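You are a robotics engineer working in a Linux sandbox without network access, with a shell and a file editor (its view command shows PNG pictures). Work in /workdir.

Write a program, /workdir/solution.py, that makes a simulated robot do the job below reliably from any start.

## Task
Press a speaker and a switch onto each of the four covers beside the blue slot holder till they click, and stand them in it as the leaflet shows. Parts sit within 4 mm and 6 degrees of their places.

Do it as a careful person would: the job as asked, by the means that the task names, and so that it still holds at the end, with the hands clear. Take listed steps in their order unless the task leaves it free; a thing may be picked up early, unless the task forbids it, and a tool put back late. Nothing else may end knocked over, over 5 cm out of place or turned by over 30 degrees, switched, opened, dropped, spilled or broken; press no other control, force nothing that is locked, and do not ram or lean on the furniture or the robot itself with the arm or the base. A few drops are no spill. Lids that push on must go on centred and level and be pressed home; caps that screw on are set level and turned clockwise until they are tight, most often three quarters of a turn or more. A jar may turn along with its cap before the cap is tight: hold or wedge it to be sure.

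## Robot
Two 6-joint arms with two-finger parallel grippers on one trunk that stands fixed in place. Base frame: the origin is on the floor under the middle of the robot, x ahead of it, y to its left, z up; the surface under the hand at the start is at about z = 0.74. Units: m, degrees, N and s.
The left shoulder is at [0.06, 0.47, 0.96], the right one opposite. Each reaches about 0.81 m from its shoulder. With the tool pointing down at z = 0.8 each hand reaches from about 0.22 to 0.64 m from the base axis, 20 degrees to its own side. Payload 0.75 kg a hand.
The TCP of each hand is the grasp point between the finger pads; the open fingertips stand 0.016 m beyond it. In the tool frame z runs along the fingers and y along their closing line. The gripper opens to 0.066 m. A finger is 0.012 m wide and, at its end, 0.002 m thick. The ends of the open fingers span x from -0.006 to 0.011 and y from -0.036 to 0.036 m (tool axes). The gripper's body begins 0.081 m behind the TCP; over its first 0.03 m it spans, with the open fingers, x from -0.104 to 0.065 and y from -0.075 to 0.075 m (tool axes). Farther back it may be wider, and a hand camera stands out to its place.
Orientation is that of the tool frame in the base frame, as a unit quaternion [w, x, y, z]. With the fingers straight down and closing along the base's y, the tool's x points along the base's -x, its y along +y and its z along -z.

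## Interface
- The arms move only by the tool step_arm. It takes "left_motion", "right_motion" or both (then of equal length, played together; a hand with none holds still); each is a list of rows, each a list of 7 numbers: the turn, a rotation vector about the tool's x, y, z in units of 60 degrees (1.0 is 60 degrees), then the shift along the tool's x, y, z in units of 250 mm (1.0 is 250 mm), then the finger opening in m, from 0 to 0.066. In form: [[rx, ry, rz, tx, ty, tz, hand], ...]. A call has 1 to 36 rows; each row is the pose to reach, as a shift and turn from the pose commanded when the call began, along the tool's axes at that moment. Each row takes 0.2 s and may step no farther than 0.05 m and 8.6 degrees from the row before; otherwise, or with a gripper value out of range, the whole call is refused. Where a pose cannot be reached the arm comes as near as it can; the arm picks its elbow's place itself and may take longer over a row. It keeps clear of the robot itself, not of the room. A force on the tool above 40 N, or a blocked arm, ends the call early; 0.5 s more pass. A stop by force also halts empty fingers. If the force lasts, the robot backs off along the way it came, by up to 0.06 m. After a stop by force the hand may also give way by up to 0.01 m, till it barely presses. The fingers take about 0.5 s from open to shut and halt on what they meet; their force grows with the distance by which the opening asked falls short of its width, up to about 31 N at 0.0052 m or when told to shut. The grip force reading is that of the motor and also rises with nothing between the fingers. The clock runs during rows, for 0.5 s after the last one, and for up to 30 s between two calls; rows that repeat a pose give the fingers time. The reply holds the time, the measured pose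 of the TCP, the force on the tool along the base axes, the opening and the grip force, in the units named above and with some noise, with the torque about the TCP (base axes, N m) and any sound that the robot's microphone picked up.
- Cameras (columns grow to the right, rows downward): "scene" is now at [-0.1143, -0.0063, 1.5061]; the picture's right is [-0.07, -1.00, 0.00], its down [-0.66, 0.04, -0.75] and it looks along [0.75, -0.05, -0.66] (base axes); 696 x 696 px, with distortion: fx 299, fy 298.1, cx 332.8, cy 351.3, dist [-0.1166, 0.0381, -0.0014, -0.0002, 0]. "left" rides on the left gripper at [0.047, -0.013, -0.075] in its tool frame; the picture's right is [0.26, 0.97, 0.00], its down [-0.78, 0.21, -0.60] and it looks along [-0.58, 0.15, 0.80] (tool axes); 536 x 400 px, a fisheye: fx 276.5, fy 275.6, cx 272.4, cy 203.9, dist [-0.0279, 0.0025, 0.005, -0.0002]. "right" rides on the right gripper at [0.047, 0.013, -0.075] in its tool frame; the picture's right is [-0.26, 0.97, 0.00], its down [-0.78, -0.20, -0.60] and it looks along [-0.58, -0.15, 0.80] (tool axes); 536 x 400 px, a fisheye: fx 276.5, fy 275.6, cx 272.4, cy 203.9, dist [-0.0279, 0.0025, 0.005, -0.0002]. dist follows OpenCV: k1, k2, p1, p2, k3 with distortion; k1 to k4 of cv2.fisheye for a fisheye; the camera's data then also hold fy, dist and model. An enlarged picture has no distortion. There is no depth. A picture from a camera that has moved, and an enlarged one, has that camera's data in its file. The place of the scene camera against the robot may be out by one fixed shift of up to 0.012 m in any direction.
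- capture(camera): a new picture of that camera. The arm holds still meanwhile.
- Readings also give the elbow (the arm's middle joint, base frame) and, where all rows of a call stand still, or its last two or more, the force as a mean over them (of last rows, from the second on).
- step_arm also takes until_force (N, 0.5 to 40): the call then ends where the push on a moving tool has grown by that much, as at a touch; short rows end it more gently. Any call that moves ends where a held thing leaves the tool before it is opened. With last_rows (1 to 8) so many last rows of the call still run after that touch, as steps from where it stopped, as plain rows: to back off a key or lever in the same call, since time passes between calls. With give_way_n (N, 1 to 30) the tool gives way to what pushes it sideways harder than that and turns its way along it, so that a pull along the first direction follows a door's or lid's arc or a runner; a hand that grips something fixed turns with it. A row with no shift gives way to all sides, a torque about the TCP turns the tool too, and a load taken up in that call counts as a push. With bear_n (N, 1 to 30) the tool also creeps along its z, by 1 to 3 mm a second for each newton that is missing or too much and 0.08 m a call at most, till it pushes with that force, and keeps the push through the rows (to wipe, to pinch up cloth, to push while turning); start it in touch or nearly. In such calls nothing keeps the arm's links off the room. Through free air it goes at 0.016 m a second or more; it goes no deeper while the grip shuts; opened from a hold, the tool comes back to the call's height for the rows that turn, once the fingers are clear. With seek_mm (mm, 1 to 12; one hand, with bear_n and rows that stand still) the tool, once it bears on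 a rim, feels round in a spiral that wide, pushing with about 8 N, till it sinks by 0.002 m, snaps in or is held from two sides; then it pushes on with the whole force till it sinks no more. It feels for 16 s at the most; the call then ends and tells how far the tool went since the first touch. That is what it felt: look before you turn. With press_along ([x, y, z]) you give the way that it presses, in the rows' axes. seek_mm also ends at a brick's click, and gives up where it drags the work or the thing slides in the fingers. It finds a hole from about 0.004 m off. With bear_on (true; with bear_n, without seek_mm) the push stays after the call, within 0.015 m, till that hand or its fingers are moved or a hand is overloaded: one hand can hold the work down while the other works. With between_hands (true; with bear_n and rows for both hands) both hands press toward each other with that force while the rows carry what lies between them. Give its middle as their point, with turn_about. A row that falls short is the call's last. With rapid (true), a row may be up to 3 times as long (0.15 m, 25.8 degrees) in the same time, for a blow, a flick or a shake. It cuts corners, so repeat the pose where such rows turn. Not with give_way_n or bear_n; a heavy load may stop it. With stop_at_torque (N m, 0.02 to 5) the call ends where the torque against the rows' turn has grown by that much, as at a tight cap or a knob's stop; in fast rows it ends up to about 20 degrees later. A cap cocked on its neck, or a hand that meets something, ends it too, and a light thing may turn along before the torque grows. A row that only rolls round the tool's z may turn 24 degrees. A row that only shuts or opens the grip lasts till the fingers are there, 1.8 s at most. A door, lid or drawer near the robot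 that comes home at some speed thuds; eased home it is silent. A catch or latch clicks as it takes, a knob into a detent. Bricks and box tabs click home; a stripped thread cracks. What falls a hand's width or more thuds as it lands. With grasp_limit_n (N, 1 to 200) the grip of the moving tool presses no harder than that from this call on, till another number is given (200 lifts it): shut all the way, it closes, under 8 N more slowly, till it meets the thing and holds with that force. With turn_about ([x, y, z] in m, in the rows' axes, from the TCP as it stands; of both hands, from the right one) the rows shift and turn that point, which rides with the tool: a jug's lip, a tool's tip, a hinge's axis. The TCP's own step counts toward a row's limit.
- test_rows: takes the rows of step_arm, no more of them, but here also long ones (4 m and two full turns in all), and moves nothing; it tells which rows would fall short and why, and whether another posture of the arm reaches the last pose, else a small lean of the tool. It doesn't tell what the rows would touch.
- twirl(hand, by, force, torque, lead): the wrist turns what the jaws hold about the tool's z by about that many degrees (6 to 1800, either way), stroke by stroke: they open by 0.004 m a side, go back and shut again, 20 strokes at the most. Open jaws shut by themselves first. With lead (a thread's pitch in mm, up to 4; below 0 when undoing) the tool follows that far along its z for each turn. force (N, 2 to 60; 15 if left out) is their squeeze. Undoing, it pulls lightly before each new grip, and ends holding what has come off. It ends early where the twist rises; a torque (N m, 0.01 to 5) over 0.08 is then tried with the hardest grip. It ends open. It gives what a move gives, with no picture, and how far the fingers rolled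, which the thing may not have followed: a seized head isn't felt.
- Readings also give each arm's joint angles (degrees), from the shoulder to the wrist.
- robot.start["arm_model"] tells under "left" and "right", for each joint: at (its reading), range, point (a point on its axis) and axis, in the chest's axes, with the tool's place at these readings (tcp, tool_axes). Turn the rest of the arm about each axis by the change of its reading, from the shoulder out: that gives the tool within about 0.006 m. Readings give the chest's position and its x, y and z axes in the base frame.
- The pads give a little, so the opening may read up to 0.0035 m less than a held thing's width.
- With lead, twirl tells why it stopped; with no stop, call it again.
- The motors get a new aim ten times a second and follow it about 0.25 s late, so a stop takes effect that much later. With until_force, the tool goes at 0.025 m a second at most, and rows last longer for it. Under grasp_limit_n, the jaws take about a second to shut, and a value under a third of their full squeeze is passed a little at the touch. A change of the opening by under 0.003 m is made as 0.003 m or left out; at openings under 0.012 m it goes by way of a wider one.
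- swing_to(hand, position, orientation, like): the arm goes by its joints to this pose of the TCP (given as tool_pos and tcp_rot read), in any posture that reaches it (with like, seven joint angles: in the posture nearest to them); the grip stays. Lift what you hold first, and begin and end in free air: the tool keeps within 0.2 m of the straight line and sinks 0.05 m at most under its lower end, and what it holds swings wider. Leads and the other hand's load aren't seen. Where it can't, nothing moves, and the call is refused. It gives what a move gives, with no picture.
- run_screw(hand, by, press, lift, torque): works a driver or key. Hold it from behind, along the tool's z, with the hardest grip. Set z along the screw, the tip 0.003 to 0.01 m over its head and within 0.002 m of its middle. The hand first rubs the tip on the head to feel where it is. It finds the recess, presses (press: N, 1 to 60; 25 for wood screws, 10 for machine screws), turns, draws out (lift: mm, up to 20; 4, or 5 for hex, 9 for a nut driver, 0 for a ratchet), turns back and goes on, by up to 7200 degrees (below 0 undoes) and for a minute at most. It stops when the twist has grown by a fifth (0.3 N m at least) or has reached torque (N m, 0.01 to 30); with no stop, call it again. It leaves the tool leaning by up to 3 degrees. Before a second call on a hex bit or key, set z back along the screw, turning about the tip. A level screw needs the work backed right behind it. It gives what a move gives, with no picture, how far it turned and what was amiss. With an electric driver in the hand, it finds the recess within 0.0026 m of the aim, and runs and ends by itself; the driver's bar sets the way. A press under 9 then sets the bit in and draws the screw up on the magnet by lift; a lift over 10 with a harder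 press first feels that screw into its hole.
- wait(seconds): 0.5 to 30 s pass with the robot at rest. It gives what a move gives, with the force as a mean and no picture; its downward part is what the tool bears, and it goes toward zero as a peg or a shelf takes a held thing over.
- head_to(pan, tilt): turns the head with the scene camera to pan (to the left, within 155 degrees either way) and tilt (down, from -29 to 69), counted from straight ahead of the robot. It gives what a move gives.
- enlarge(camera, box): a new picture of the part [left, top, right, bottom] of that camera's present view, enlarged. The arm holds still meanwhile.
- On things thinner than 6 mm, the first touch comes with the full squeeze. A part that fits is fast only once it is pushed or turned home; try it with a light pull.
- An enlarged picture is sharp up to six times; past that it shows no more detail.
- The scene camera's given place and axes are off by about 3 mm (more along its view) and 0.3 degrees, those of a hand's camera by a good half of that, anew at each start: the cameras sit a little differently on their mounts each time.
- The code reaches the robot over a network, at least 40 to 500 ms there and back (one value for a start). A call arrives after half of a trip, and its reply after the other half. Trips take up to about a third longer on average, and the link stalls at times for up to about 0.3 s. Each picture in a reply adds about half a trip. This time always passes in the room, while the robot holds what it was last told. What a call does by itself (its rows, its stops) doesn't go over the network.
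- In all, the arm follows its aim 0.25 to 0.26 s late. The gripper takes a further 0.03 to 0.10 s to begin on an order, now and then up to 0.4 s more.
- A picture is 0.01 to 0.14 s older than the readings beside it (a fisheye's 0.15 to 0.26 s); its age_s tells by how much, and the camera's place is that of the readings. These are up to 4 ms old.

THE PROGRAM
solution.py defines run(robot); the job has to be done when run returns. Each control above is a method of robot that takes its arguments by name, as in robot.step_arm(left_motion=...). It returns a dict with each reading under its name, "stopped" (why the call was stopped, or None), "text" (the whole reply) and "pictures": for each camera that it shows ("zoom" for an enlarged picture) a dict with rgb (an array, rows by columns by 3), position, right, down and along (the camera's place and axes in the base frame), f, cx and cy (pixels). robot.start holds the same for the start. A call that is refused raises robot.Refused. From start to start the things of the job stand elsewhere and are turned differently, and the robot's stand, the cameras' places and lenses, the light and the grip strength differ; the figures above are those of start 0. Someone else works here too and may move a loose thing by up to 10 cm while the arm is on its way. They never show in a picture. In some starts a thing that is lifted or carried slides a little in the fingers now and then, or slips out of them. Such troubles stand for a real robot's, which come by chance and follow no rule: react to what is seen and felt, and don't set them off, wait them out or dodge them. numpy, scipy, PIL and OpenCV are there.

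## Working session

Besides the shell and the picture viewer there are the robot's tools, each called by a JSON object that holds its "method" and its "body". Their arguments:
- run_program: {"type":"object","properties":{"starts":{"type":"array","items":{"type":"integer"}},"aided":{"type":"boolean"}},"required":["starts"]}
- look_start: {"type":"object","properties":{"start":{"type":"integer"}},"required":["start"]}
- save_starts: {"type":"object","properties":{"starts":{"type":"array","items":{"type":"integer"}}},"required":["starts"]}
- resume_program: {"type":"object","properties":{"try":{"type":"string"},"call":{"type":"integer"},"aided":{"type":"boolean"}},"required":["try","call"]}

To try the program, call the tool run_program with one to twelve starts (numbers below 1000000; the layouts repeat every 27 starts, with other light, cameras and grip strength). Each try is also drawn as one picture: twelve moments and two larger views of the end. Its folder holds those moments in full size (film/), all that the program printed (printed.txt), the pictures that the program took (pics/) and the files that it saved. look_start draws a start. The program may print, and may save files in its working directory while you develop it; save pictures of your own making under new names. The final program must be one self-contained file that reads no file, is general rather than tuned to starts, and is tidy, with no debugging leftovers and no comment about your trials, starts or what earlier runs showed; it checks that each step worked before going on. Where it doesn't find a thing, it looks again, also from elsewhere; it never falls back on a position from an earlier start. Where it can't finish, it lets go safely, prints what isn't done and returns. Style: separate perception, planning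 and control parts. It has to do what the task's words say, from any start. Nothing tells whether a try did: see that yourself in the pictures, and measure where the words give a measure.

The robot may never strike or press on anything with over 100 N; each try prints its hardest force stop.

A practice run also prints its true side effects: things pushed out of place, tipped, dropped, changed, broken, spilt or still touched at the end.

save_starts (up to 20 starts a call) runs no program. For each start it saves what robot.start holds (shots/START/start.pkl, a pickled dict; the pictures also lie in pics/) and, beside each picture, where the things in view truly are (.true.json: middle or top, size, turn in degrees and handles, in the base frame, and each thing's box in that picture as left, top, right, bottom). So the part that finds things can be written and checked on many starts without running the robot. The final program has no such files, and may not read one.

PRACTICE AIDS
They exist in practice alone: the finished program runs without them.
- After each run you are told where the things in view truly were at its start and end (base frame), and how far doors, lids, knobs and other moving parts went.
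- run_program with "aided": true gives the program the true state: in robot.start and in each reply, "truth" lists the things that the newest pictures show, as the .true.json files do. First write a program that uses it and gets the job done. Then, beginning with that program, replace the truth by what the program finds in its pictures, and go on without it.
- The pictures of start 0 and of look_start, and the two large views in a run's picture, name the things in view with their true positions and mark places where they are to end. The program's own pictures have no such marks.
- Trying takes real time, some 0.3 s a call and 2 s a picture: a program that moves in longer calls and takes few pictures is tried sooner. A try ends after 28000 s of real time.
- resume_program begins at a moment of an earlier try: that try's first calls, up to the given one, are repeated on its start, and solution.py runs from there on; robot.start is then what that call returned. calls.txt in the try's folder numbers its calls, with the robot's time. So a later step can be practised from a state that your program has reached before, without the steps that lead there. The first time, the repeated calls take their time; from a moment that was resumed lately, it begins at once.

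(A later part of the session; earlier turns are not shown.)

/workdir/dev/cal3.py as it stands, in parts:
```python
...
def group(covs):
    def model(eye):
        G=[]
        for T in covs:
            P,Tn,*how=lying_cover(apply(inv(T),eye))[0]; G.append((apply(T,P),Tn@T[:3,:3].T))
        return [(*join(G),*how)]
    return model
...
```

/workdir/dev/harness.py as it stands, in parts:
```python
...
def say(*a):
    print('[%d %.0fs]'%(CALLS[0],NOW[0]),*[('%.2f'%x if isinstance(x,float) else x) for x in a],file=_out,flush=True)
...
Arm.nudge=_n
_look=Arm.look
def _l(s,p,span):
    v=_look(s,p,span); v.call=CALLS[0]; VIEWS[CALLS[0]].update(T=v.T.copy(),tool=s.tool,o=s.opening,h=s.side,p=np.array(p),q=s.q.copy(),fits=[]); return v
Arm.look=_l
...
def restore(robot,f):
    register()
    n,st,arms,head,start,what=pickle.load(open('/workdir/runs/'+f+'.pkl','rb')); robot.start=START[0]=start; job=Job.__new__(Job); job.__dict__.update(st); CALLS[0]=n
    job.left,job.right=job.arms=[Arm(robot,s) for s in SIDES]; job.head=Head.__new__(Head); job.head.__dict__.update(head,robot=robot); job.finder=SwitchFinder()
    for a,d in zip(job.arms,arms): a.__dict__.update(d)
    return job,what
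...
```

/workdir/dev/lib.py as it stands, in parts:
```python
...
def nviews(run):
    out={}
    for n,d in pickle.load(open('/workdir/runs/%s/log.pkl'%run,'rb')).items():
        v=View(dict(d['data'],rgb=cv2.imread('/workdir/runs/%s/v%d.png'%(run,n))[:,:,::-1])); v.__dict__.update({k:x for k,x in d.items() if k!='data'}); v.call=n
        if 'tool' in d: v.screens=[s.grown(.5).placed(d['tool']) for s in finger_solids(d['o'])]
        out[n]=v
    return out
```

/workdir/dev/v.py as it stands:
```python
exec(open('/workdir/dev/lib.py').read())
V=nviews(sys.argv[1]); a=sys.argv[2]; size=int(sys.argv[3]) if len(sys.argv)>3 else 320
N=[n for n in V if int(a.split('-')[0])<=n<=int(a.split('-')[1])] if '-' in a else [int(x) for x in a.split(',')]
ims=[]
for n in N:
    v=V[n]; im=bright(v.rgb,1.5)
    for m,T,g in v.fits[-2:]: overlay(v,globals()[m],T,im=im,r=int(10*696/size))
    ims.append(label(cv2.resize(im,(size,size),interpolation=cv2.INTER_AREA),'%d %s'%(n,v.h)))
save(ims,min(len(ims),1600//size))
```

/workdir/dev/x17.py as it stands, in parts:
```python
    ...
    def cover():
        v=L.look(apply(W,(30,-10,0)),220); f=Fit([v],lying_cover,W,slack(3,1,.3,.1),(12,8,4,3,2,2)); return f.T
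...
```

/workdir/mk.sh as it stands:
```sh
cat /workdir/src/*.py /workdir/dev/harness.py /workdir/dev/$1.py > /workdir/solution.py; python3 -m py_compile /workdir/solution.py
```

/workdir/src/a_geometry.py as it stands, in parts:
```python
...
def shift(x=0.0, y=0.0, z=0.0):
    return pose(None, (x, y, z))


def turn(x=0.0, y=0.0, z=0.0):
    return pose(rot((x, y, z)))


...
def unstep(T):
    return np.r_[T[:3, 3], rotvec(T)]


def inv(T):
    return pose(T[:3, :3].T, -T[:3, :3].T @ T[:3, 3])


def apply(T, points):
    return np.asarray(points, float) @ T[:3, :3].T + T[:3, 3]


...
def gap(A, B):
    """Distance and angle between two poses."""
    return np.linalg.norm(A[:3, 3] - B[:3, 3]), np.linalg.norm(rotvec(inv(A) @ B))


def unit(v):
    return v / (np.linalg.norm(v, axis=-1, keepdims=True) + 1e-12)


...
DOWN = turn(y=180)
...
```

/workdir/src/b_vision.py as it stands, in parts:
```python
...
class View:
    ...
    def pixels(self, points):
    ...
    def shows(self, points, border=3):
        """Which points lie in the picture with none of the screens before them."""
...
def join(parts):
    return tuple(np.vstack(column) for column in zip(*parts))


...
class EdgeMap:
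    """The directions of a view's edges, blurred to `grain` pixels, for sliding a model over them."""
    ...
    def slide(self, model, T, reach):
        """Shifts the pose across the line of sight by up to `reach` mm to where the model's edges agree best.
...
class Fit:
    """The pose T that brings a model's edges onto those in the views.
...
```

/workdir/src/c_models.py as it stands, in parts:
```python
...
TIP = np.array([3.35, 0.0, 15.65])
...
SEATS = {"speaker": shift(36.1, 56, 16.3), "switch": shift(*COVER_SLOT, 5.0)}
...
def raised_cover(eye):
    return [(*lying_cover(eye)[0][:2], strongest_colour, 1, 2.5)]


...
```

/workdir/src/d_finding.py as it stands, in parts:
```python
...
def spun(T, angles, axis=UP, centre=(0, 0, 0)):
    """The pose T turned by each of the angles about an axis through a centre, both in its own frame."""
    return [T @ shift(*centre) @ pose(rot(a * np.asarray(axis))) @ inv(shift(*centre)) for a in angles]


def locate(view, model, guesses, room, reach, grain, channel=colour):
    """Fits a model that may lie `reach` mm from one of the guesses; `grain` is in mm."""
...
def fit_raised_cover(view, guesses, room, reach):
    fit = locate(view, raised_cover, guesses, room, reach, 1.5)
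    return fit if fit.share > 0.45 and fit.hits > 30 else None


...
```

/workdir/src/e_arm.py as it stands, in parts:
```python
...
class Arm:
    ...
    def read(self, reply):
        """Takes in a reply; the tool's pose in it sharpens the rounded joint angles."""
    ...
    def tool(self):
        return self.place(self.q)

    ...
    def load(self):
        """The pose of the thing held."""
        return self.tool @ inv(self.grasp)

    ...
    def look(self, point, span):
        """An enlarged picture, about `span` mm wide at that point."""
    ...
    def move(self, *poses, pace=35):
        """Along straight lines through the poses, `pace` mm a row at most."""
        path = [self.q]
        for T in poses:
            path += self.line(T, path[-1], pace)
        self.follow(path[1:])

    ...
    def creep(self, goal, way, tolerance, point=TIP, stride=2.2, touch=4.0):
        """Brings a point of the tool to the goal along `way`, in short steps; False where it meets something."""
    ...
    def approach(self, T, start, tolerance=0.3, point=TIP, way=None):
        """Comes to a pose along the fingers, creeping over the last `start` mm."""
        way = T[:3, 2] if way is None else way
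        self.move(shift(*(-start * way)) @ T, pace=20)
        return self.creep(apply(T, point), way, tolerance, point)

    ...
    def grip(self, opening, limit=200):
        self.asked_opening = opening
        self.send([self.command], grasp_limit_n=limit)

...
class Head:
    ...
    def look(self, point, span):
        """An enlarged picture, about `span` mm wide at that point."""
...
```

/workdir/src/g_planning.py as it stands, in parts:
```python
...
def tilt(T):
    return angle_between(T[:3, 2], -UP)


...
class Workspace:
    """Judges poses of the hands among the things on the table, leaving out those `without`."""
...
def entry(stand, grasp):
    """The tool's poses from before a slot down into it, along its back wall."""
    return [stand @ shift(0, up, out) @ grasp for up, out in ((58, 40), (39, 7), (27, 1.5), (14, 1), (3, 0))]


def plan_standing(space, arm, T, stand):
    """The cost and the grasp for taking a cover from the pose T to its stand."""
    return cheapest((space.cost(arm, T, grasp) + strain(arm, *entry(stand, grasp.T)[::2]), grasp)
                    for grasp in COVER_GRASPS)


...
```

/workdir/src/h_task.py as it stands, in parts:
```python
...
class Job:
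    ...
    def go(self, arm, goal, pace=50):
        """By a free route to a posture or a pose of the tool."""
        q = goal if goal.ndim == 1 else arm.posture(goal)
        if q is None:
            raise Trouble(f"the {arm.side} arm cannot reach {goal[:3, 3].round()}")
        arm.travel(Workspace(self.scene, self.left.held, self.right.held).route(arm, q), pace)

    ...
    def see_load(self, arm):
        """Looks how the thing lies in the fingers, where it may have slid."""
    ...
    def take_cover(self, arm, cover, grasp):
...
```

View /tmp/m.png

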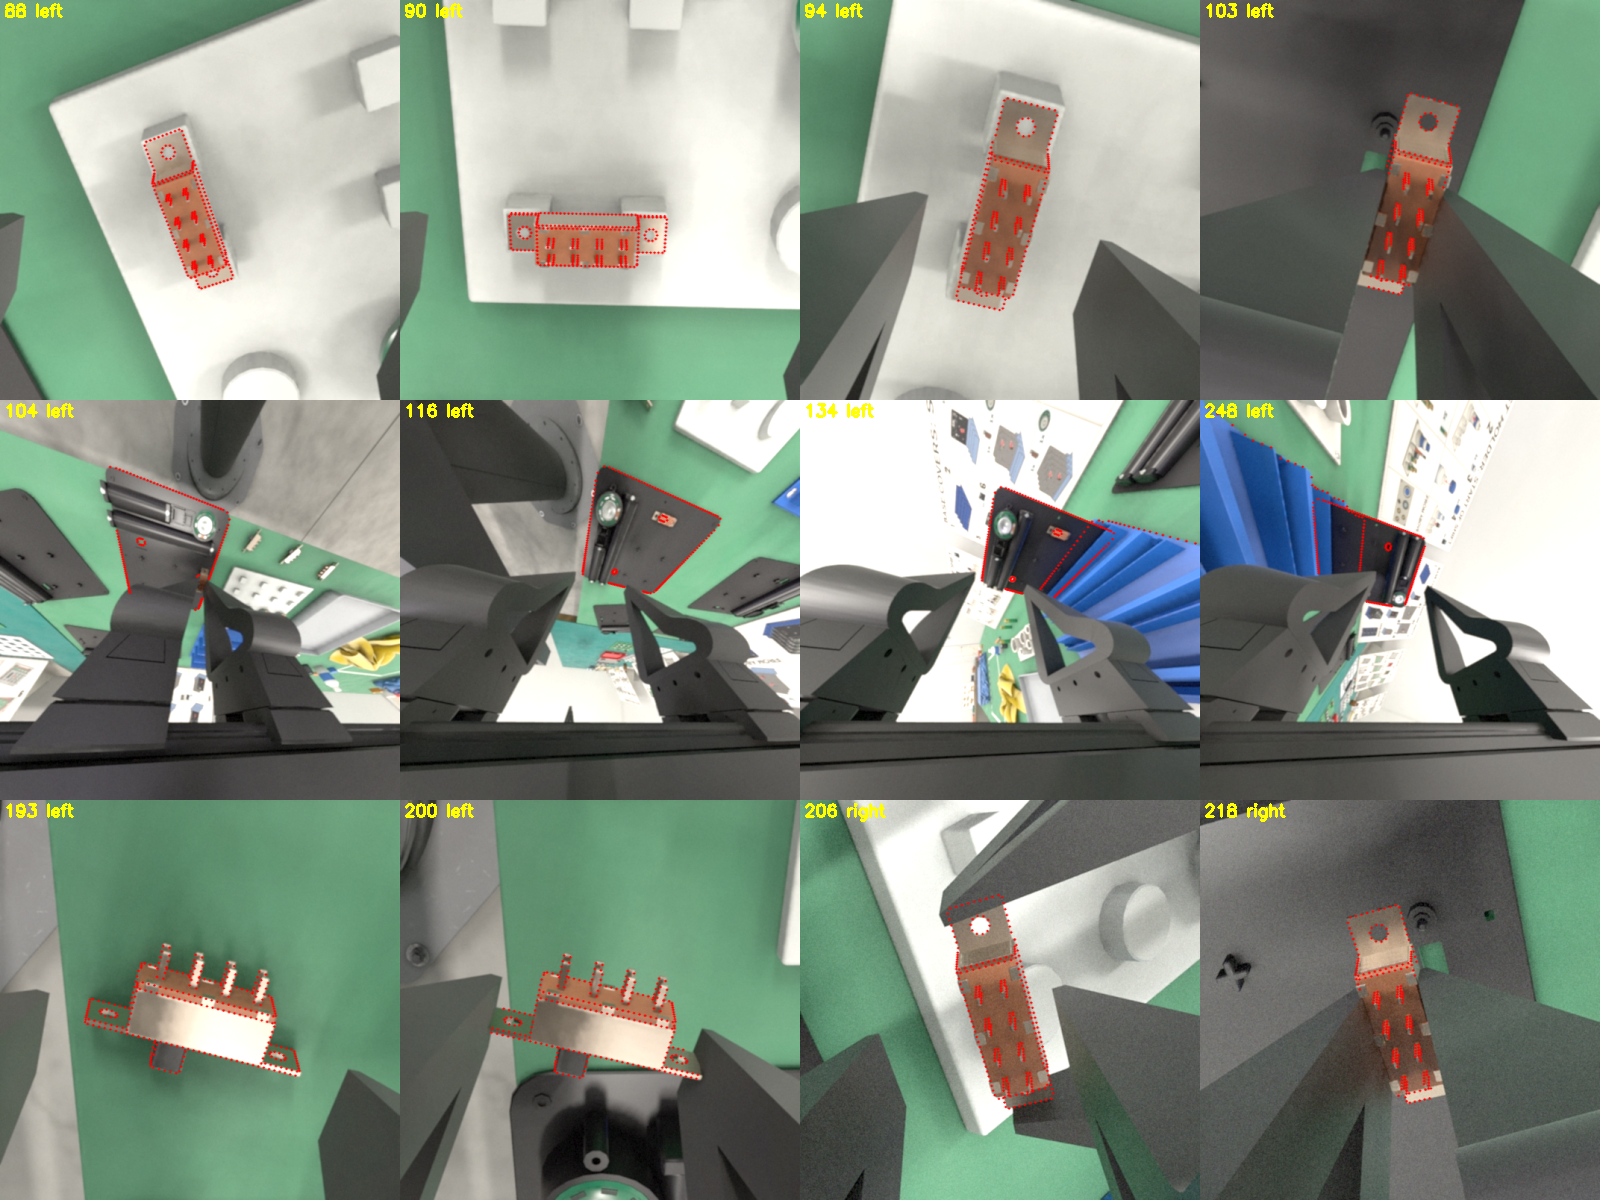

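```bash
cd /workdir && python3 - <<'E'
s=open('dev/harness.py').read()
s=s.replace("""p=np.array(p),q=s.q.copy(),fits=[]); return v""","""p=np.array(p),q=s.q.copy(),fits=[]); near(s.robot,p); return v""")
s=s.replace("_look=Arm.look","""def near(robot,p,n=1):
    t=robot.last.get('truth')
    if t:
        t=t['things'] if isinstance(t,dict) else t
        for x in sorted([x for x in t if 'centre' in x],key=lambda x:np.linalg.norm(np.array(x['centre'])*1000-p))[:n]: say('     TRUE',x['name'],np.array(x['centre'])*1000,x.get('yaw'),x.get('tilt'),x.get('foot_top_z'))
_look=Arm.look""")
open('dev/harness.py','w').write(s)
E
cat > dev/x20.py <<'E'
def experiment(robot):
    job,what=restore(robot,'030_start0/k114'); cover=what[1][0]
    arm, stand = job.left, job.next_stand
    plan = plan_standing(Workspace(job.scene, cover), arm, cover.T, stand)
    job.take_cover(arm, cover, plan[1])
    job.go(arm, entry(stand, arm.grasp)[0], 30)
    def tr():
        v=arm.look(apply(stand,(0,0,9)),300); near(robot,apply(stand,(0,0,9)),3); say('believed',apply(arm.load,(0,0,9.25)),tilt(arm.load@DOWN)); return v
    for out,tip in ((0,0),(-2,3),(-4,3),(2,0)):
        job.see_load(arm); tr()
        foot=apply(inv(arm.grasp),(0,-75,0)); floor=apply(stand,(0,-75,out))
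        P=[stand@shift(0,up-75,o)@turn(x=t)@shift(y=75)@arm.grasp for up,o,t in ((58,40,0),(39,7,0),(27,1.5+out/2,tip),(14,1+out,tip),(3,out,tip))]
        for T in P: arm.move(T,pace=12); say(arm.force)
        say(arm.creep(floor-3.5*stand[:3,1],-stand[:3,1],.7,foot),apply(inv(stand)@arm.tool,foot)); tr()
        arm.grip(54); tr(); G=arm.tool
        arm.move(arm.tool@shift(z=-60),pace=20); v=tr()
        f=fit_raised_cover(v,spun(stand,(-3,0,3),(1,0,0),(0,-75,0)),(4,2,3,3,2,1),12)
        arm.approach(f.T@plan[1].T,4,.8); arm.grip(0); arm.grasp=plan[1].T
        arm.move(*entry(stand,arm.grasp)[::-1],pace=15)
E
sh mk.sh x20
```

```text
(no output)
```

{"method": "resume_program", "body": {"try": "runs/030_start0", "call": 114, "aided": true}}

```text
start 0: the program ran to its end; ended at 269 s after 83 calls; force stops 0; side effects: none; picture: runs/031_start0/film.png
truly, at the start (base frame, m): bare safe cover middle [0.399, -0.056, 0.749], turned -87.0 degrees; bare safe cover middle [0.402, -0.232, 0.749], turned -159.0 degrees; bare safe cover middle [0.603, -0.055, 0.749], turned -84.0 degrees; bare safe cover middle [0.626, -0.212, 0.749], turned -93.0 degrees; green safe speaker middle [0.4, 0.172, 0.756], turned -90.0 degrees; silver power switch middle [0.307, 0.181, 0.743], turned -80.0 degrees; green safe speaker middle [0.4, 0.136, 0.756], turned -90.0 degrees; silver power switch middle [0.302, 0.112, 0.743], turned 73.0 degrees; green safe speaker middle [0.4, 0.1, 0.756], turned -90.0 degrees; silver power switch middle [0.302, 0.053, 0.743], turned 77.0 degrees; green safe speaker middle [0.4, 0.064, 0.756], turned -90.0 degrees; silver power switch middle [0.358, 0.064, 0.757], turned -90.0 degrees; white parts board middle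 [0.378, 0.118, 0.747], turned -90.0 degrees; grey tray middle [0.415, 0.305, 0.751], turned -90.0 degrees
truly, at the end (base frame, m): bare safe cover middle [0.694, 0.168, 0.771], turned -89.0 degrees; bare safe cover middle [0.402, -0.232, 0.749], turned -159.0 degrees; bare safe cover middle [0.603, -0.055, 0.749], turned -84.0 degrees; bare safe cover middle [0.626, -0.212, 0.749], turned -93.0 degrees; green safe speaker middle [0.4, 0.172, 0.756], turned -90.0 degrees; silver power switch middle [0.307, 0.181, 0.743], turned -80.0 degrees; green safe speaker middle [0.4, 0.136, 0.756], turned -90.0 degrees; silver power switch middle [0.302, 0.112, 0.743], turned 73.0 degrees; green safe speaker middle [0.4, 0.1, 0.756], turned -90.0 degrees; silver power switch middle [0.302, 0.053, 0.743], turned 77.0 degrees; green safe speaker middle [0.747, 0.134, 0.795], turned -89.0 degrees; silver power switch middle [0.687, 0.123, 0.77], turned 91.0 degrees; white parts board middle [0.378, 0.118, 0.747], turned -90.0 degrees; green test cell middle [0.66, 0.34, 0.765], turned -90.0 degrees; grey tray middle [0.415, 0.305, 0.751], turned -90.0 degrees; green circuit board middle [0.535, -0.467, 0.752], turned -90.0 degrees
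call last):
  File "solution.py", line 2227, in run
    try: experiment(robot)
         ~~~~~~~~~~^^^^^^^
  File "solution.py", line 2248, in experiment
    arm.approach(f.T@plan[1].T,4,.8); arm.grip(0); arm.grasp=plan[1].T
                 ^^^
AttributeError: 'NoneType' object has no attribute 'T'
```

```bash
cd /workdir && grep -v "speaker\|switch" runs/031_start0/log.txt | cut -c1-150 | sed -n '10,110p'
```

```text
[121 177s]   go left [310. -62. 806.] err [-0.3  0.7 -3.4] [ 0.5  0.2 -0.1] q [ 63.  51.  59.   7.  58. -30.]
[122 177s]      TRUE bare safe cover [359. -45. 791.] 90.00 0 [0.781, 0.801]
[122 177s]    fit 122 raised_cover 0.85 97 off [ 1.  -0.4  1.2  0.8 -0.   0.6]
[123 184s]   go left [593. 128. 935.] err [-0.3  0.5 -4.4] [-0.   0.4  0.1] q [  48.   45.   75.  -93.   57. -154.]
[124 184s]      TRUE bare safe cover [598. 110. 885.] -90.00 77 [0.81, 0.961]
[124 184s]    fit 124 raised_cover 0.76 86 off [-0.1 -0.4  1.3  0.8  0.6  0.2]
[125 184s]      TRUE bare safe cover [598. 110. 885.] -90.00 77 [0.81, 0.961]
[125 184s]      TRUE bare safe cover [598. 110. 885.] -90.00 77 [0.81, 0.961]
[125 184s] believed [591.62 112.29 881.8 ] 78.57
[126 186s]   go left [595. 128. 936.] err [-0.3  0.6 -4.4] [-0.   0.5  0.3] q [  48.   45.   75.  -92.   56. -156.]
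[126 186s] [-0.9 -1.2 -4.3]
[127 188s]   go left [624. 128. 910.] err [-1.1  0.9 -4.5] [-0.1  0.6  0.1] q [  46.   51.   68.  -93.   54. -157.]
[127 188s] [-7.5  7.3  2.4]
[128 190s]   go left [627. 128. 897.] err [-1.4  0.4 -4.3] [-0.1  0.7  0.3] q [  45.   53.   67.  -94.   54. -156.]
[128 190s] [-7.6  7.2  2.4]
[129 191s]   go left [625. 128. 885.] err [-0.8 -0.  -2.3] [-0.2  0.5  0. ] q [  46.   54.   67.  -95.   54. -154.]
[129 191s] [ 2.  -2.1  1.4]
[130 192s]   go left [623. 128. 874.] err [-1.6 -0.  -3.9] [0.1 0.9 0.1] q [  46.   55.   67.  -95.   54. -153.]
[130 192s] [-7.8  7.3  3. ]
[131 193s]     nudge left [ 2.2 -0.2 -2.7] left [ 1.4  0.4 -1. ] F [-12.4   9.4   5. ]
[132 194s]     nudge left [ 1.4  0.4 -1. ] left [ 0.7  0.8 -0.6] F [-13.9   8.3   3.6]
[133 195s]     nudge left [ 0.7  0.8 -0.6] left [ 0.1  0.9 -0.1] F [-12.8   9.    6.1]
[134 196s]     nudge left [ 0.1  0.9 -0.1] left [-0.2  0.9 -0. ] F [-11.6   6.5   5. ]
[134 196s] True [  0.91 -78.43  -0.16]
[135 196s]      TRUE bare safe cover [626. 108. 822.] -90.00 75 [0.746, 0.898]
[135 196s]      TRUE bare safe cover [626. 108. 822.] -90.00 75 [0.746, 0.898]
[135 196s] believed [621.1  109.94 817.86] 77.61
[136 198s]   grip left (54,) -> 54.30
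[137 198s]      TRUE bare safe cover [626. 109. 821.] -90.00 75 [0.746, 0.896]
[137 198s]      TRUE bare safe cover [626. 109. 821.] -90.00 75 [0.746, 0.896]
[137 198s] believed [621.06 109.73 818.01] 77.65
[138 200s]   go left [566. 114. 881.] err [ 0.8 -0.8  0.3] [-0.4  0.1  0. ] q [  51.   49.   78.  -95.   59. -148.]
[139 200s]      TRUE bare safe cover [626. 109. 821.] -90.00 75 [0.746, 0.896]
[139 200s]      TRUE bare safe cover [626. 109. 821.] -90.00 75 [0.746, 0.896]
[139 200s] believed [564.67  96.87 832.41] 77.57
[139 200s]    fit 139 raised_cover 0.68 103 off [-0.1 -3.7 -2.1 -3.6 -0.2 -0.3]
[140 202s]   go left [619. 127. 868.] err [-0.9  0.5 -2.8] [-0.   0.2  0.1] q [  46.   55.   67.  -93.   54. -154.]
[141 203s]     nudge left [ 3.  -0.   2.2] left [-0.5  0.2 -0.3] F [-8.5  7.1  2.8]
[142 204s]     nudge left [ 1.3  0.5 -0.8] left [ 0.7  0.1 -0.6] F [-6.4  5.9  1.7]
[143 206s]   grip left (0,) -> 34.30
[144 211s]   go left [591. 128. 935.] err [-0.1 -0.3 -2.8] [-0.3  0.4  0. ] q [  48.   45.   76.  -94.   58. -153.]
[145 211s]      TRUE bare safe cover [597. 109. 886.] -90.00 79 [0.81, 0.962]
[145 211s]    fit 145 raised_cover 0.89 103 off [ 0.2 -0.1  0.   0.3  0.  -0.1]
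[146 211s]      TRUE bare safe cover [597. 109. 886.] -90.00 79 [0.81, 0.962]
[146 211s]      TRUE bare safe cover [597. 109. 886.] -90.00 79 [0.81, 0.962]
[146 211s] believed [593.11 110.79 883.58] 78.07
[147 213s]   go left [591. 128. 935.] err [-0.4  0.6 -3. ] [-0.2  0.2  0.1] q [  48.   45.   76.  -94.   58. -153.]
[147 213s] [ 4.8 -5.8 -5. ]
[148 215s]   go left [620. 128. 910.] err [-1.   1.7 -4.8] [-0.1  0.4  0.1] q [  46.   51.   69.  -95.   55. -153.]
[148 215s] [-7.4  7.3  2.7]
[149 216s]   go left [617. 128. 897.] err [-0.4  0.5 -3.9] [-0.2  0.6 -0.1] q [  46.   53.   70.  -99.   57. -148.]
[149 216s] [0.3 0.7 2.7]
[150 218s]   go left [616. 128. 883.] err [-1.5 -0.3 -3.9] [-0.2  0.7  0. ] q [  47.   55.   69. -100.   58. -147.]
[150 218s] [-7.2  7.   3.2]
[151 219s]   go left [615. 128. 873.] err [-1.4 -0.8 -1. ] [ 0.1  0.5 -0. ] q [  47.   56.   69. -100.   58. -146.]
[151 219s] [-7.1  4.8  5.6]
[152 220s]     nudge left [ 1.7  0.6 -2.6] left [-0.3  0.6 -1.9] F [-10.6   8.8   7.5]
[153 221s]     nudge left [-0.3  0.6 -2.2] left [-0.6  0.6 -2.1] F [-8.6  8.5  7.3]
[154 222s]     nudge left [-0.7  0.6 -2.1] left [0.1 0.7 2.4] F [-7.5  4.1  3.9]
[155 223s]     nudge left [-0.4  0.7 -0.2] left [-0.5  0.7 -0.1] F [-6.5  3.4  4.5]
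[156 224s]     nudge left [-0.5  0.7 -0.1] left [-0.5  0.8 -0.2] F [-7.   4.6  5.2]
[156 224s] True [  0.82 -78.26  -2.43]
[157 224s]      TRUE bare safe cover [622. 109. 821.] -90.00 80 [0.746, 0.897]
[157 224s]      TRUE bare safe cover [622. 109. 821.] -90.00 80 [0.746, 0.897]
[157 224s] believed [619.01 110.62 817.85] 80.92
[158 226s]   grip left (54,) -> 54.30
[159 226s]      TRUE bare safe cover [626. 109. 821.] -90.00 75 [0.746, 0.896]
[159 226s]      TRUE bare safe cover [626. 109. 821.] -90.00 75 [0.746, 0.896]
[159 226s] believed [618.95 110.58 817.86] 80.99
[160 228s]   go left [556. 114. 876.] err [ 0.1 -0.7  0.5] [-0.3  0.1 -0.1] q [  53.   51.   79.  -99.   64. -141.]
[161 228s]      TRUE bare safe cover [626. 109. 821.] -90.00 75 [0.746, 0.896]
[161 228s]      TRUE bare safe cover [626. 109. 821.] -90.00 75 [0.746, 0.896]
[161 228s] believed [560.96  97.32 827.95] 80.91
[161 228s]    fit 161 raised_cover 0.67 103 off [ 0.7 -3.8 -2.3 -3.7 -0.1 -0.2]
[162 230s]   go left [619. 126. 867.] err [-1.   0.  -3.4] [-0.2  0.1  0. ] q [  46.   56.   67.  -93.   54. -153.]
[163 231s]     nudge left [3.  0.4 2.8] left [ 0.5 -0.8  1.9] F [-7.4  6.9  2.5]
[164 232s]     nudge left [ 2.3 -0.5  1.4] left [ 0.1 -0.3 -0.9] F [-8.2  6.8  2.4]
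[165 233s]     nudge left [ 0.1 -0.3 -0.9] left [-0.9  0.2 -1.6] F [-9.2  7.5  3.5]
[166 234s]     nudge left [-0.5  0.3 -1.7] left [-0.6  0.1 -0.4] F [-6.6  5.8  2.4]
[167 235s]   grip left (0,) -> 34.30
[168 240s]   go left [591. 128. 935.] err [ 0.4 -0.3 -3.6] [ 0.1  0.2 -0.1] q [  48.   45.   76.  -94.   58. -153.]
[169 240s]      TRUE bare safe cover [596. 109. 885.] -90.00 79 [0.81, 0.961]
[169 240s]    fit 169 raised_cover 0.73 79 off [-1.3 -0.6  4.2 -0.5 -3.4 -0.4]
[170 240s]      TRUE bare safe cover [596. 109. 885.] -90.00 79 [0.81, 0.961]
[170 240s]      TRUE bare safe cover [596. 109. 885.] -90.00 79 [0.81, 0.961]
[170 240s] believed [589.52 113.13 883.12] 77.43
[171 242s]   go left [594. 126. 935.] err [-0.9  0.6 -4.2] [-0.2  0.4  0. ] q [  49.   48.   71.  -92.   61. -155.]
[171 242s] [-5.4  8.4  1.5]
[172 245s]   go left [622. 126. 909.] err [-1.1  1.  -4.3] [-0.1  0.4  0.4] q [  47.   55.   63.  -92.   60. -157.]
[172 245s] [-8.6  8.   1.8]
[173 246s]   go left [621. 126. 896.] err [-0.4 -1.1  3.6] [ 0.3 -0.  -0.2] q [  47.   56.   64.  -96.   61. -152.]
[173 246s] [-1.5  2.1  5.3]
[174 248s]   go left [621. 126. 883.] err [ 1.5 -2.3 15.8] [ 0.7 -1.1 -0.3] q [  47.   57.   63.  -98.   62. -151.]
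[174 248s] [-6.8  6.1 10.6]
[175 250s]   go left [619. 126. 872.] err [ 3.5 -4.3 25.4] [ 1.1 -2.1 -1. ] q [  47.   58.   63.  -99.   62. -150.]
[175 250s] [-0.4 -0.8 15.1]
[176 251s]     nudge left [-2.9  1.7 -1.6] left [-3.   1.5 -1.7] F [-0.3  1.2 11.4]
[177 253s]     nudge left [-3.   1.5 -1.6] left [-2.1  1.4 -2.3] F [ 3.7 -3.8  8.4]
[178 254s]     nudge left [-2.   1.4 -1.8] left [-0.9  0.6 -2.5] F [ 5.4 -4.2  7.2]
[179 255s]     nudge left [-0.8  0.6 -2.1] left [-0.6  0.6 -2.2] F [ 11.  -10.7   5.5]
[180 256s]     nudge left [-0.6  0.6 -2.1] left [-0.5  0.4 -2. ] F [ 8.5 -8.   8.8]
```

```bash
cd /workdir && python3 dev/v.py 031_start0 122,124,145,169,135,139 530
```

```text
(no output)
```

View /tmp/m.png

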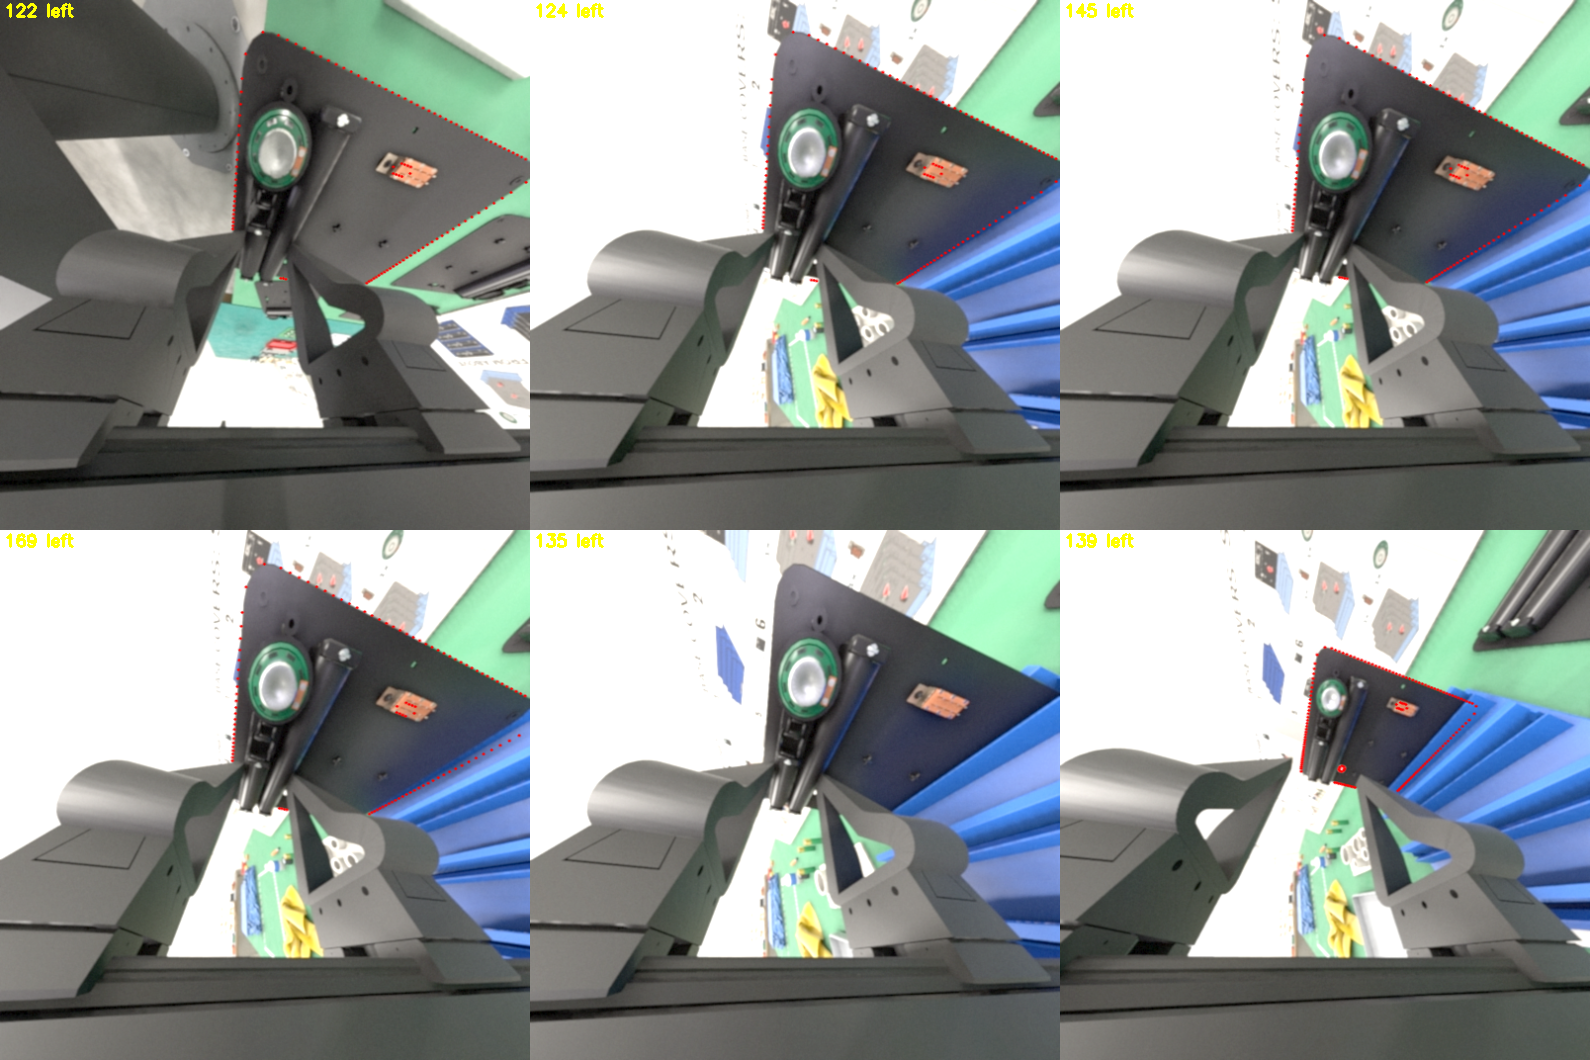

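```bash
cd /workdir && cat > dev/t17.py <<'E'
exec(open('/workdir/dev/lib.py').read())
def placed(model,T):
    return lambda eye: [(apply(T,p),t@T[:3,:3].T,*how) for p,t,*how in model(apply(inv(T),eye))]
def full(eye):
    g=raised_cover(eye)
    for m,k in ((speaker,'speaker'),(switch,'switch')):
        g+=[(p[::3],t[::3],*h) for p,t,*h in placed(m,SEATS[k])(eye)]
    return g
rng=np.random.default_rng(0)
room=(3,1,2,1.5,3,1.5)
def multi(v,model,G):
    fits=[]
    edges=EdgeMap(v,1.5*v.f[0]/np.linalg.norm(G[0][:3,3]-v.eye))
    c=sorted([edges.slide(model,g,14) for g in G],key=lambda x:-x[0])
    fits=[locate(v,model,[g],room,14,1.5) for g in G]+[Fit([v],model,G[len(G)//2],room,(4,3,2,2))]
    f=max(fits,key=lambda f:f.hits); return f
for run,N in (('031_start0',(122,124,145,169)),('030_start0',(236,238,147))):
  V=nviews(run)
  for n in N:
    v=V[n]; m,T,g=v.fits[-1]
    if n==169: T=g
    T0=Fit([v],full if n!=147 else raised_cover,T,room,(6,4,3,2,2)); sd=np.sqrt(np.diag(T0.covariance)); print(n,'%.2f'%T0.share,T0.hits,unstep(inv(T)@T0.T),'sd',sd); T0=T0.T
    grasp=inv(T0)@v.tool; axis,centre=grasp[:3,1],apply(grasp,TIP-(0,0,3))
    for name,model,fn in (('plain',raised_cover,0),('full',full,0),('plainM',raised_cover,1),('fullM',full,1)):
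        if n==147 and 'full' in name: continue
        rng=np.random.default_rng(0); E=[]; t=time.time()
        for k in range(8):
            P=spun(T0@shift(rng.normal()*2.5,0,rng.normal()*1.5),[rng.normal()*5],axis,centre)[0]
            G=spun(P,range(-12,13,4),axis,centre)
            f=multi(v,model,G) if fn else locate(v,model,G,room,14,1.5)
            d=inv(T0)@f.T; E.append(np.abs(apply(d,[(-62,-75,0),(62,-75,0)])-[(-62,-75,0),(62,-75,0)]).max())
        print('   ',name,np.array(E).round(1),'%.1fs'%((time.time()-t)/8))
E
python3 dev/t17.py; python3 dev/v.py 030_start0 147,236,238 530
```

```text
122 0.69 171 [ 0.25  0.56 -0.87 -0.93  0.17 -0.2 ] sd [0.03 0.06 0.16 0.1  0.13 0.04]
    plain [ 0.1  0.2  0.2  2.2 12.5  2.6  6.   0.1] 0.0s
    full [0.1 0.7 2.7 2.8 9.3 2.9 0.4 4.3] 0.1s
    plainM [ 0.1  0.2  0.1  2.2 12.5  2.   0.1  2.4] 0.1s
    fullM [0.1 0.1 8.9 2.8 2.1 3.3 0.1 1.7] 0.4s
124 0.55 137 [ 0.18  0.17  0.05 -0.38  0.79 -0.1 ] sd [0.03 0.07 0.22 0.13 0.17 0.05]
    plain [ 1.3  5.7 12.  18.2 12.6  6.   9.7  7.7] 0.0s
    full [ 3.2  2.2  4.8 11.3 12.3  1.8  2.7  5. ] 0.1s
    plainM [ 1.2  1.6  2.5 15.3  8.1  6.   9.7 13.7] 0.2s
    fullM [1.7 1.7 7.9 6.9 9.1 1.8 7.9 6.4] 0.5s
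145 0.69 174 [ 0.03  0.19 -0.12 -0.19  0.03 -0.03] sd [0.03 0.06 0.15 0.09 0.13 0.04]
    plain [ 0.2  7.9  0.1 17.5 12.5 11.4  7.3  0.2] 0.0s
    full [ 0.   0.3  6.5  2.6 12.6  4.3  6.3  1.8] 0.1s
    plainM [0.2 0.2 0.1 1.5 3.9 9.1 0.1 0.1] 0.2s
    fullM [0.  0.  1.6 1.8 4.5 4.3 0.1 1.9] 0.6s
169 0.71 176 [ 0.11  0.16  1.16  0.23  0.09 -0.19] sd [0.03 0.06 0.15 0.09 0.13 0.04]
    plain [ 0.2  8.   9.7 17.9 12.4  8.2  6.1  0.1] 0.0s
    full [ 0.   0.8  5.8  8.2 11.5  4.2  5.4  1.5] 0.1s
    plainM [0.2 0.2 0.1 1.4 6.7 8.2 0.1 0.1] 0.2s
    fullM [0.  0.  8.  1.6 1.5 4.2 0.5 7.1] 0.5s
236 0.63 92 [-0.14 -0.   -0.45 -0.36 -0.12  0.1 ] sd [0.1  0.17 0.16 0.15 0.27 0.09]
    plain [0.2 0.1 0.6 0.5 1.5 0.7 0.8 1.9] 0.0s
    full [0.  0.  0.  0.  5.7 0.  0.  0.1] 0.1s
    plainM [0.2 0.1 0.5 0.5 0.7 0.7 0.1 3.1] 0.2s
    fullM [0.1 0.  0.1 0.1 0.  0.1 0.1 0.1] 0.5s
238 0.71 104 [-0.27  1.11 -0.72 -1.37 -0.35  0.35] sd [0.09 0.18 0.17 0.14 0.3  0.08]
    plain [1.3 1.3 1.1 7.3 7.5 1.2 1.3 1.4] 0.0s
    full [0.1 0.1 0.1 0.1 0.3 0.1 0.  0.1] 0.1s
    plainM [1.3 1.2 1.3 1.1 3.9 1.2 1.3 1.3] 0.2s
    fullM [0.1 0.1 0.1 0.1 0.2 0.1 0.  0.1] 0.6s
147 0.80 65 [-0.24  0.2   0.61  0.33 -0.07  0.12] sd [0.2  0.41 0.52 0.38 0.19 0.16]
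    plain [ 0.1  0.9  5.9  6.4 15.6  1.8  6.2  0.1] 0.0s
    plainM [ 0.1  0.9  1.3 16.2  8.9  0.   0.2  0.1] 0.2s
```

View /tmp/m.png

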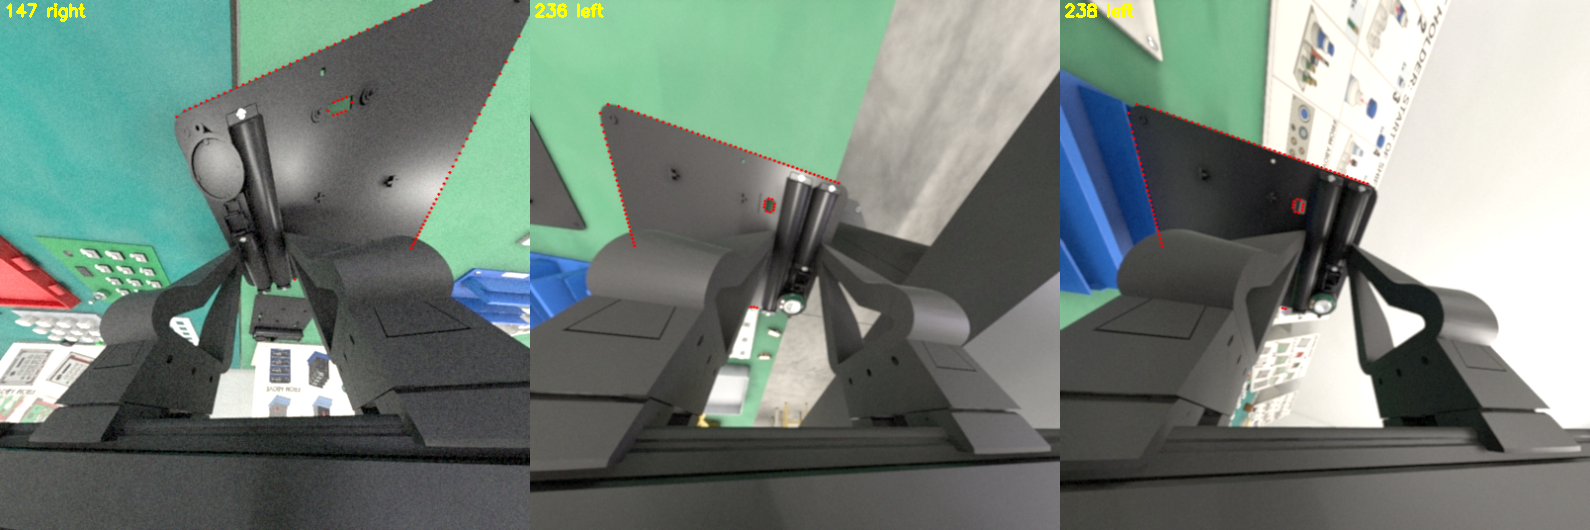

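```bash
cd /workdir && cat > dev/t17.py <<'E'
exec(open('/workdir/dev/lib.py').read())
def placed(model,T):
    return lambda eye: [(apply(T,p),t@T[:3,:3].T,*how) for p,t,*how in model(apply(inv(T),eye))]
def full(eye):
    g=raised_cover(eye)
    for m,k in ((speaker,'speaker'),(switch,'switch')):
        g+=[(p[::4],t[::4],*h) for p,t,*h in placed(m,SEATS[k])(eye)]
    return g
def agreement(self, model, T, poses):
    view=self.view
    points, tangents = join([group[:2] for group in model(apply(inv(T), view.eye))])
    seen=view.shows(apply(T,points))
    uv,ahead=(view.pixels(np.einsum("nij,kj->nki",poses[:,:3,:3],p[seen])+poses[:,None,:3,3]) for p in (points,points+.05*tangents))
    along=unit(ahead-uv)@(1,1j)
    padded=np.pad(self.directions,1)
    u,v=np.moveaxis(np.clip(np.int32((uv+.5)/self.grain+1),0,np.array(padded.shape[::-1])-1),-1,0)
    return -(along.conj()**2*padded[v,u]).real.mean(1)
def search(v,model,T,grain,nb,room):
    grasp=inv(T)@v.tool; axis,centre=grasp[:3,1],apply(grasp,TIP-(0,0,3))
    poses=np.array([P@shift(x,0,z) for P in spun(T,np.arange(-16.5,17,1.5),axis,centre) for x in np.arange(-12,12.1,1.5) for z in np.arange(-6,6.1,1.5)])
    e=EdgeMap(v,grain*v.f[0]/np.linalg.norm(T[:3,3]-v.eye),strongest_colour)
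    s=agreement(e,model,T,poses); G=[T]
    for k in np.argsort(-s)[:200]:
        if len(G)<=nb and all(np.any(np.greater(gap(poses[k],g),(3.5,3.5))) for g in G[1:]): G.append(poses[k])
    return max((Fit([v],model,g,room,(8,5,3,2,2)) for g in G),key=lambda f:f.hits)
room=(3,1,2,1.5,3,1.5)
for run,N in (('031_start0',(122,124,145,169)),('030_start0',(236,238,147))):
  V=nviews(run)
  for n in N:
    v=V[n]; m,T,g=v.fits[-1]
    if n==169: T=g
    T0=Fit([v],full if n!=147 else raised_cover,T,room,(6,4,3,2,2)).T; print(n)
    grasp=inv(T0)@v.tool; axis,centre=grasp[:3,1],apply(grasp,TIP-(0,0,3))
    for name,model,gr,nb in (('plain',raised_cover,1.5,4),('full',full,1.5,4),('full2',full,2.2,4)):
        if n==147 and 'full' in name: continue
        rng=np.random.default_rng(0); E=[]; t=time.time()
        for k in range(8):
            P=spun(T0@shift(rng.normal()*3.5,rng.normal()*.5,rng.normal()*1.5)@turn(rng.normal()*.6,0,rng.normal()*.4),[rng.normal()*6],axis,centre)[0]
            f=search(v,model,P,gr,nb,room)
            d=inv(T0)@f.T; E.append(np.abs(apply(d,[(-62,-75,0),(62,-75,0)])-[(-62,-75,0),(62,-75,0)]).max())
        print('   ',name,np.array(E).round(1),'%.1fs'%((time.time()-t)/8),'%.2f'%f.share)
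E
python3 dev/t17.py
```

```text
122
    plain [0.3 0.1 0.1 0.1 0.1 0.3 0.3 0.3] 0.3s 0.88
    full [0.  0.1 0.1 0.  0.  0.1 0.1 0. ] 0.6s 0.72
    full2 [0.  0.  0.  0.  0.  0.  0.1 0.1] 0.6s 0.72
124
    plain [5.9 5.7 5.9 1.2 5.7 5.8 3.6 3.9] 0.3s 0.79
    full [1.3 1.5 1.2 1.2 1.2 1.2 1.2 1.2] 0.6s 0.67
    full2 [1.3 1.2 1.2 1.2 1.6 1.2 1.2 1.2] 0.6s 0.67
145
    plain [0.2 0.1 0.2 0.2 0.2 0.2 0.2 0.1] 0.3s 0.89
    full [0.  0.  0.  0.1 0.  0.  0.  0.1] 0.6s 0.74
    full2 [0.  0.  0.  0.1 0.  0.1 0.  0. ] 0.6s 0.74
169
    plain [0.3 0.1 0.2 0.3 0.1 0.3 0.3 0.2] 0.3s 0.87
    full [0.1 0.1 0.1 0.1 0.1 0.1 0.1 0.1] 0.6s 0.72
    full2 [0.1 0.1 0.1 0.1 0.1 0.  0.1 0. ] 0.6s 0.72
236
    plain [0.2 0.7 0.1 0.4 0.2 0.3 0.4 0.4] 0.2s 0.74
    full [0.1 0.1 0.1 0.  0.  0.  0.1 0. ] 0.4s 0.67
    full2 [0.1 0.  0.1 0.  0.  0.  0.1 0. ] 0.4s 0.67
238
    plain [0.3 1.1 1.2 1.  0.8 0.8 1.6 1.1] 0.2s 0.89
    full [0.1 0.2 0.1 0.4 0.1 0.2 0.1 0.2] 0.5s 0.72
    full2 [0.1 0.2 0.1 0.5 0.1 0.2 0.2 0.3] 0.5s 0.72
147
    plain [0.2 0.2 0.  0.2 0.1 0.1 0.1 0.2] 0.2s 0.83
```

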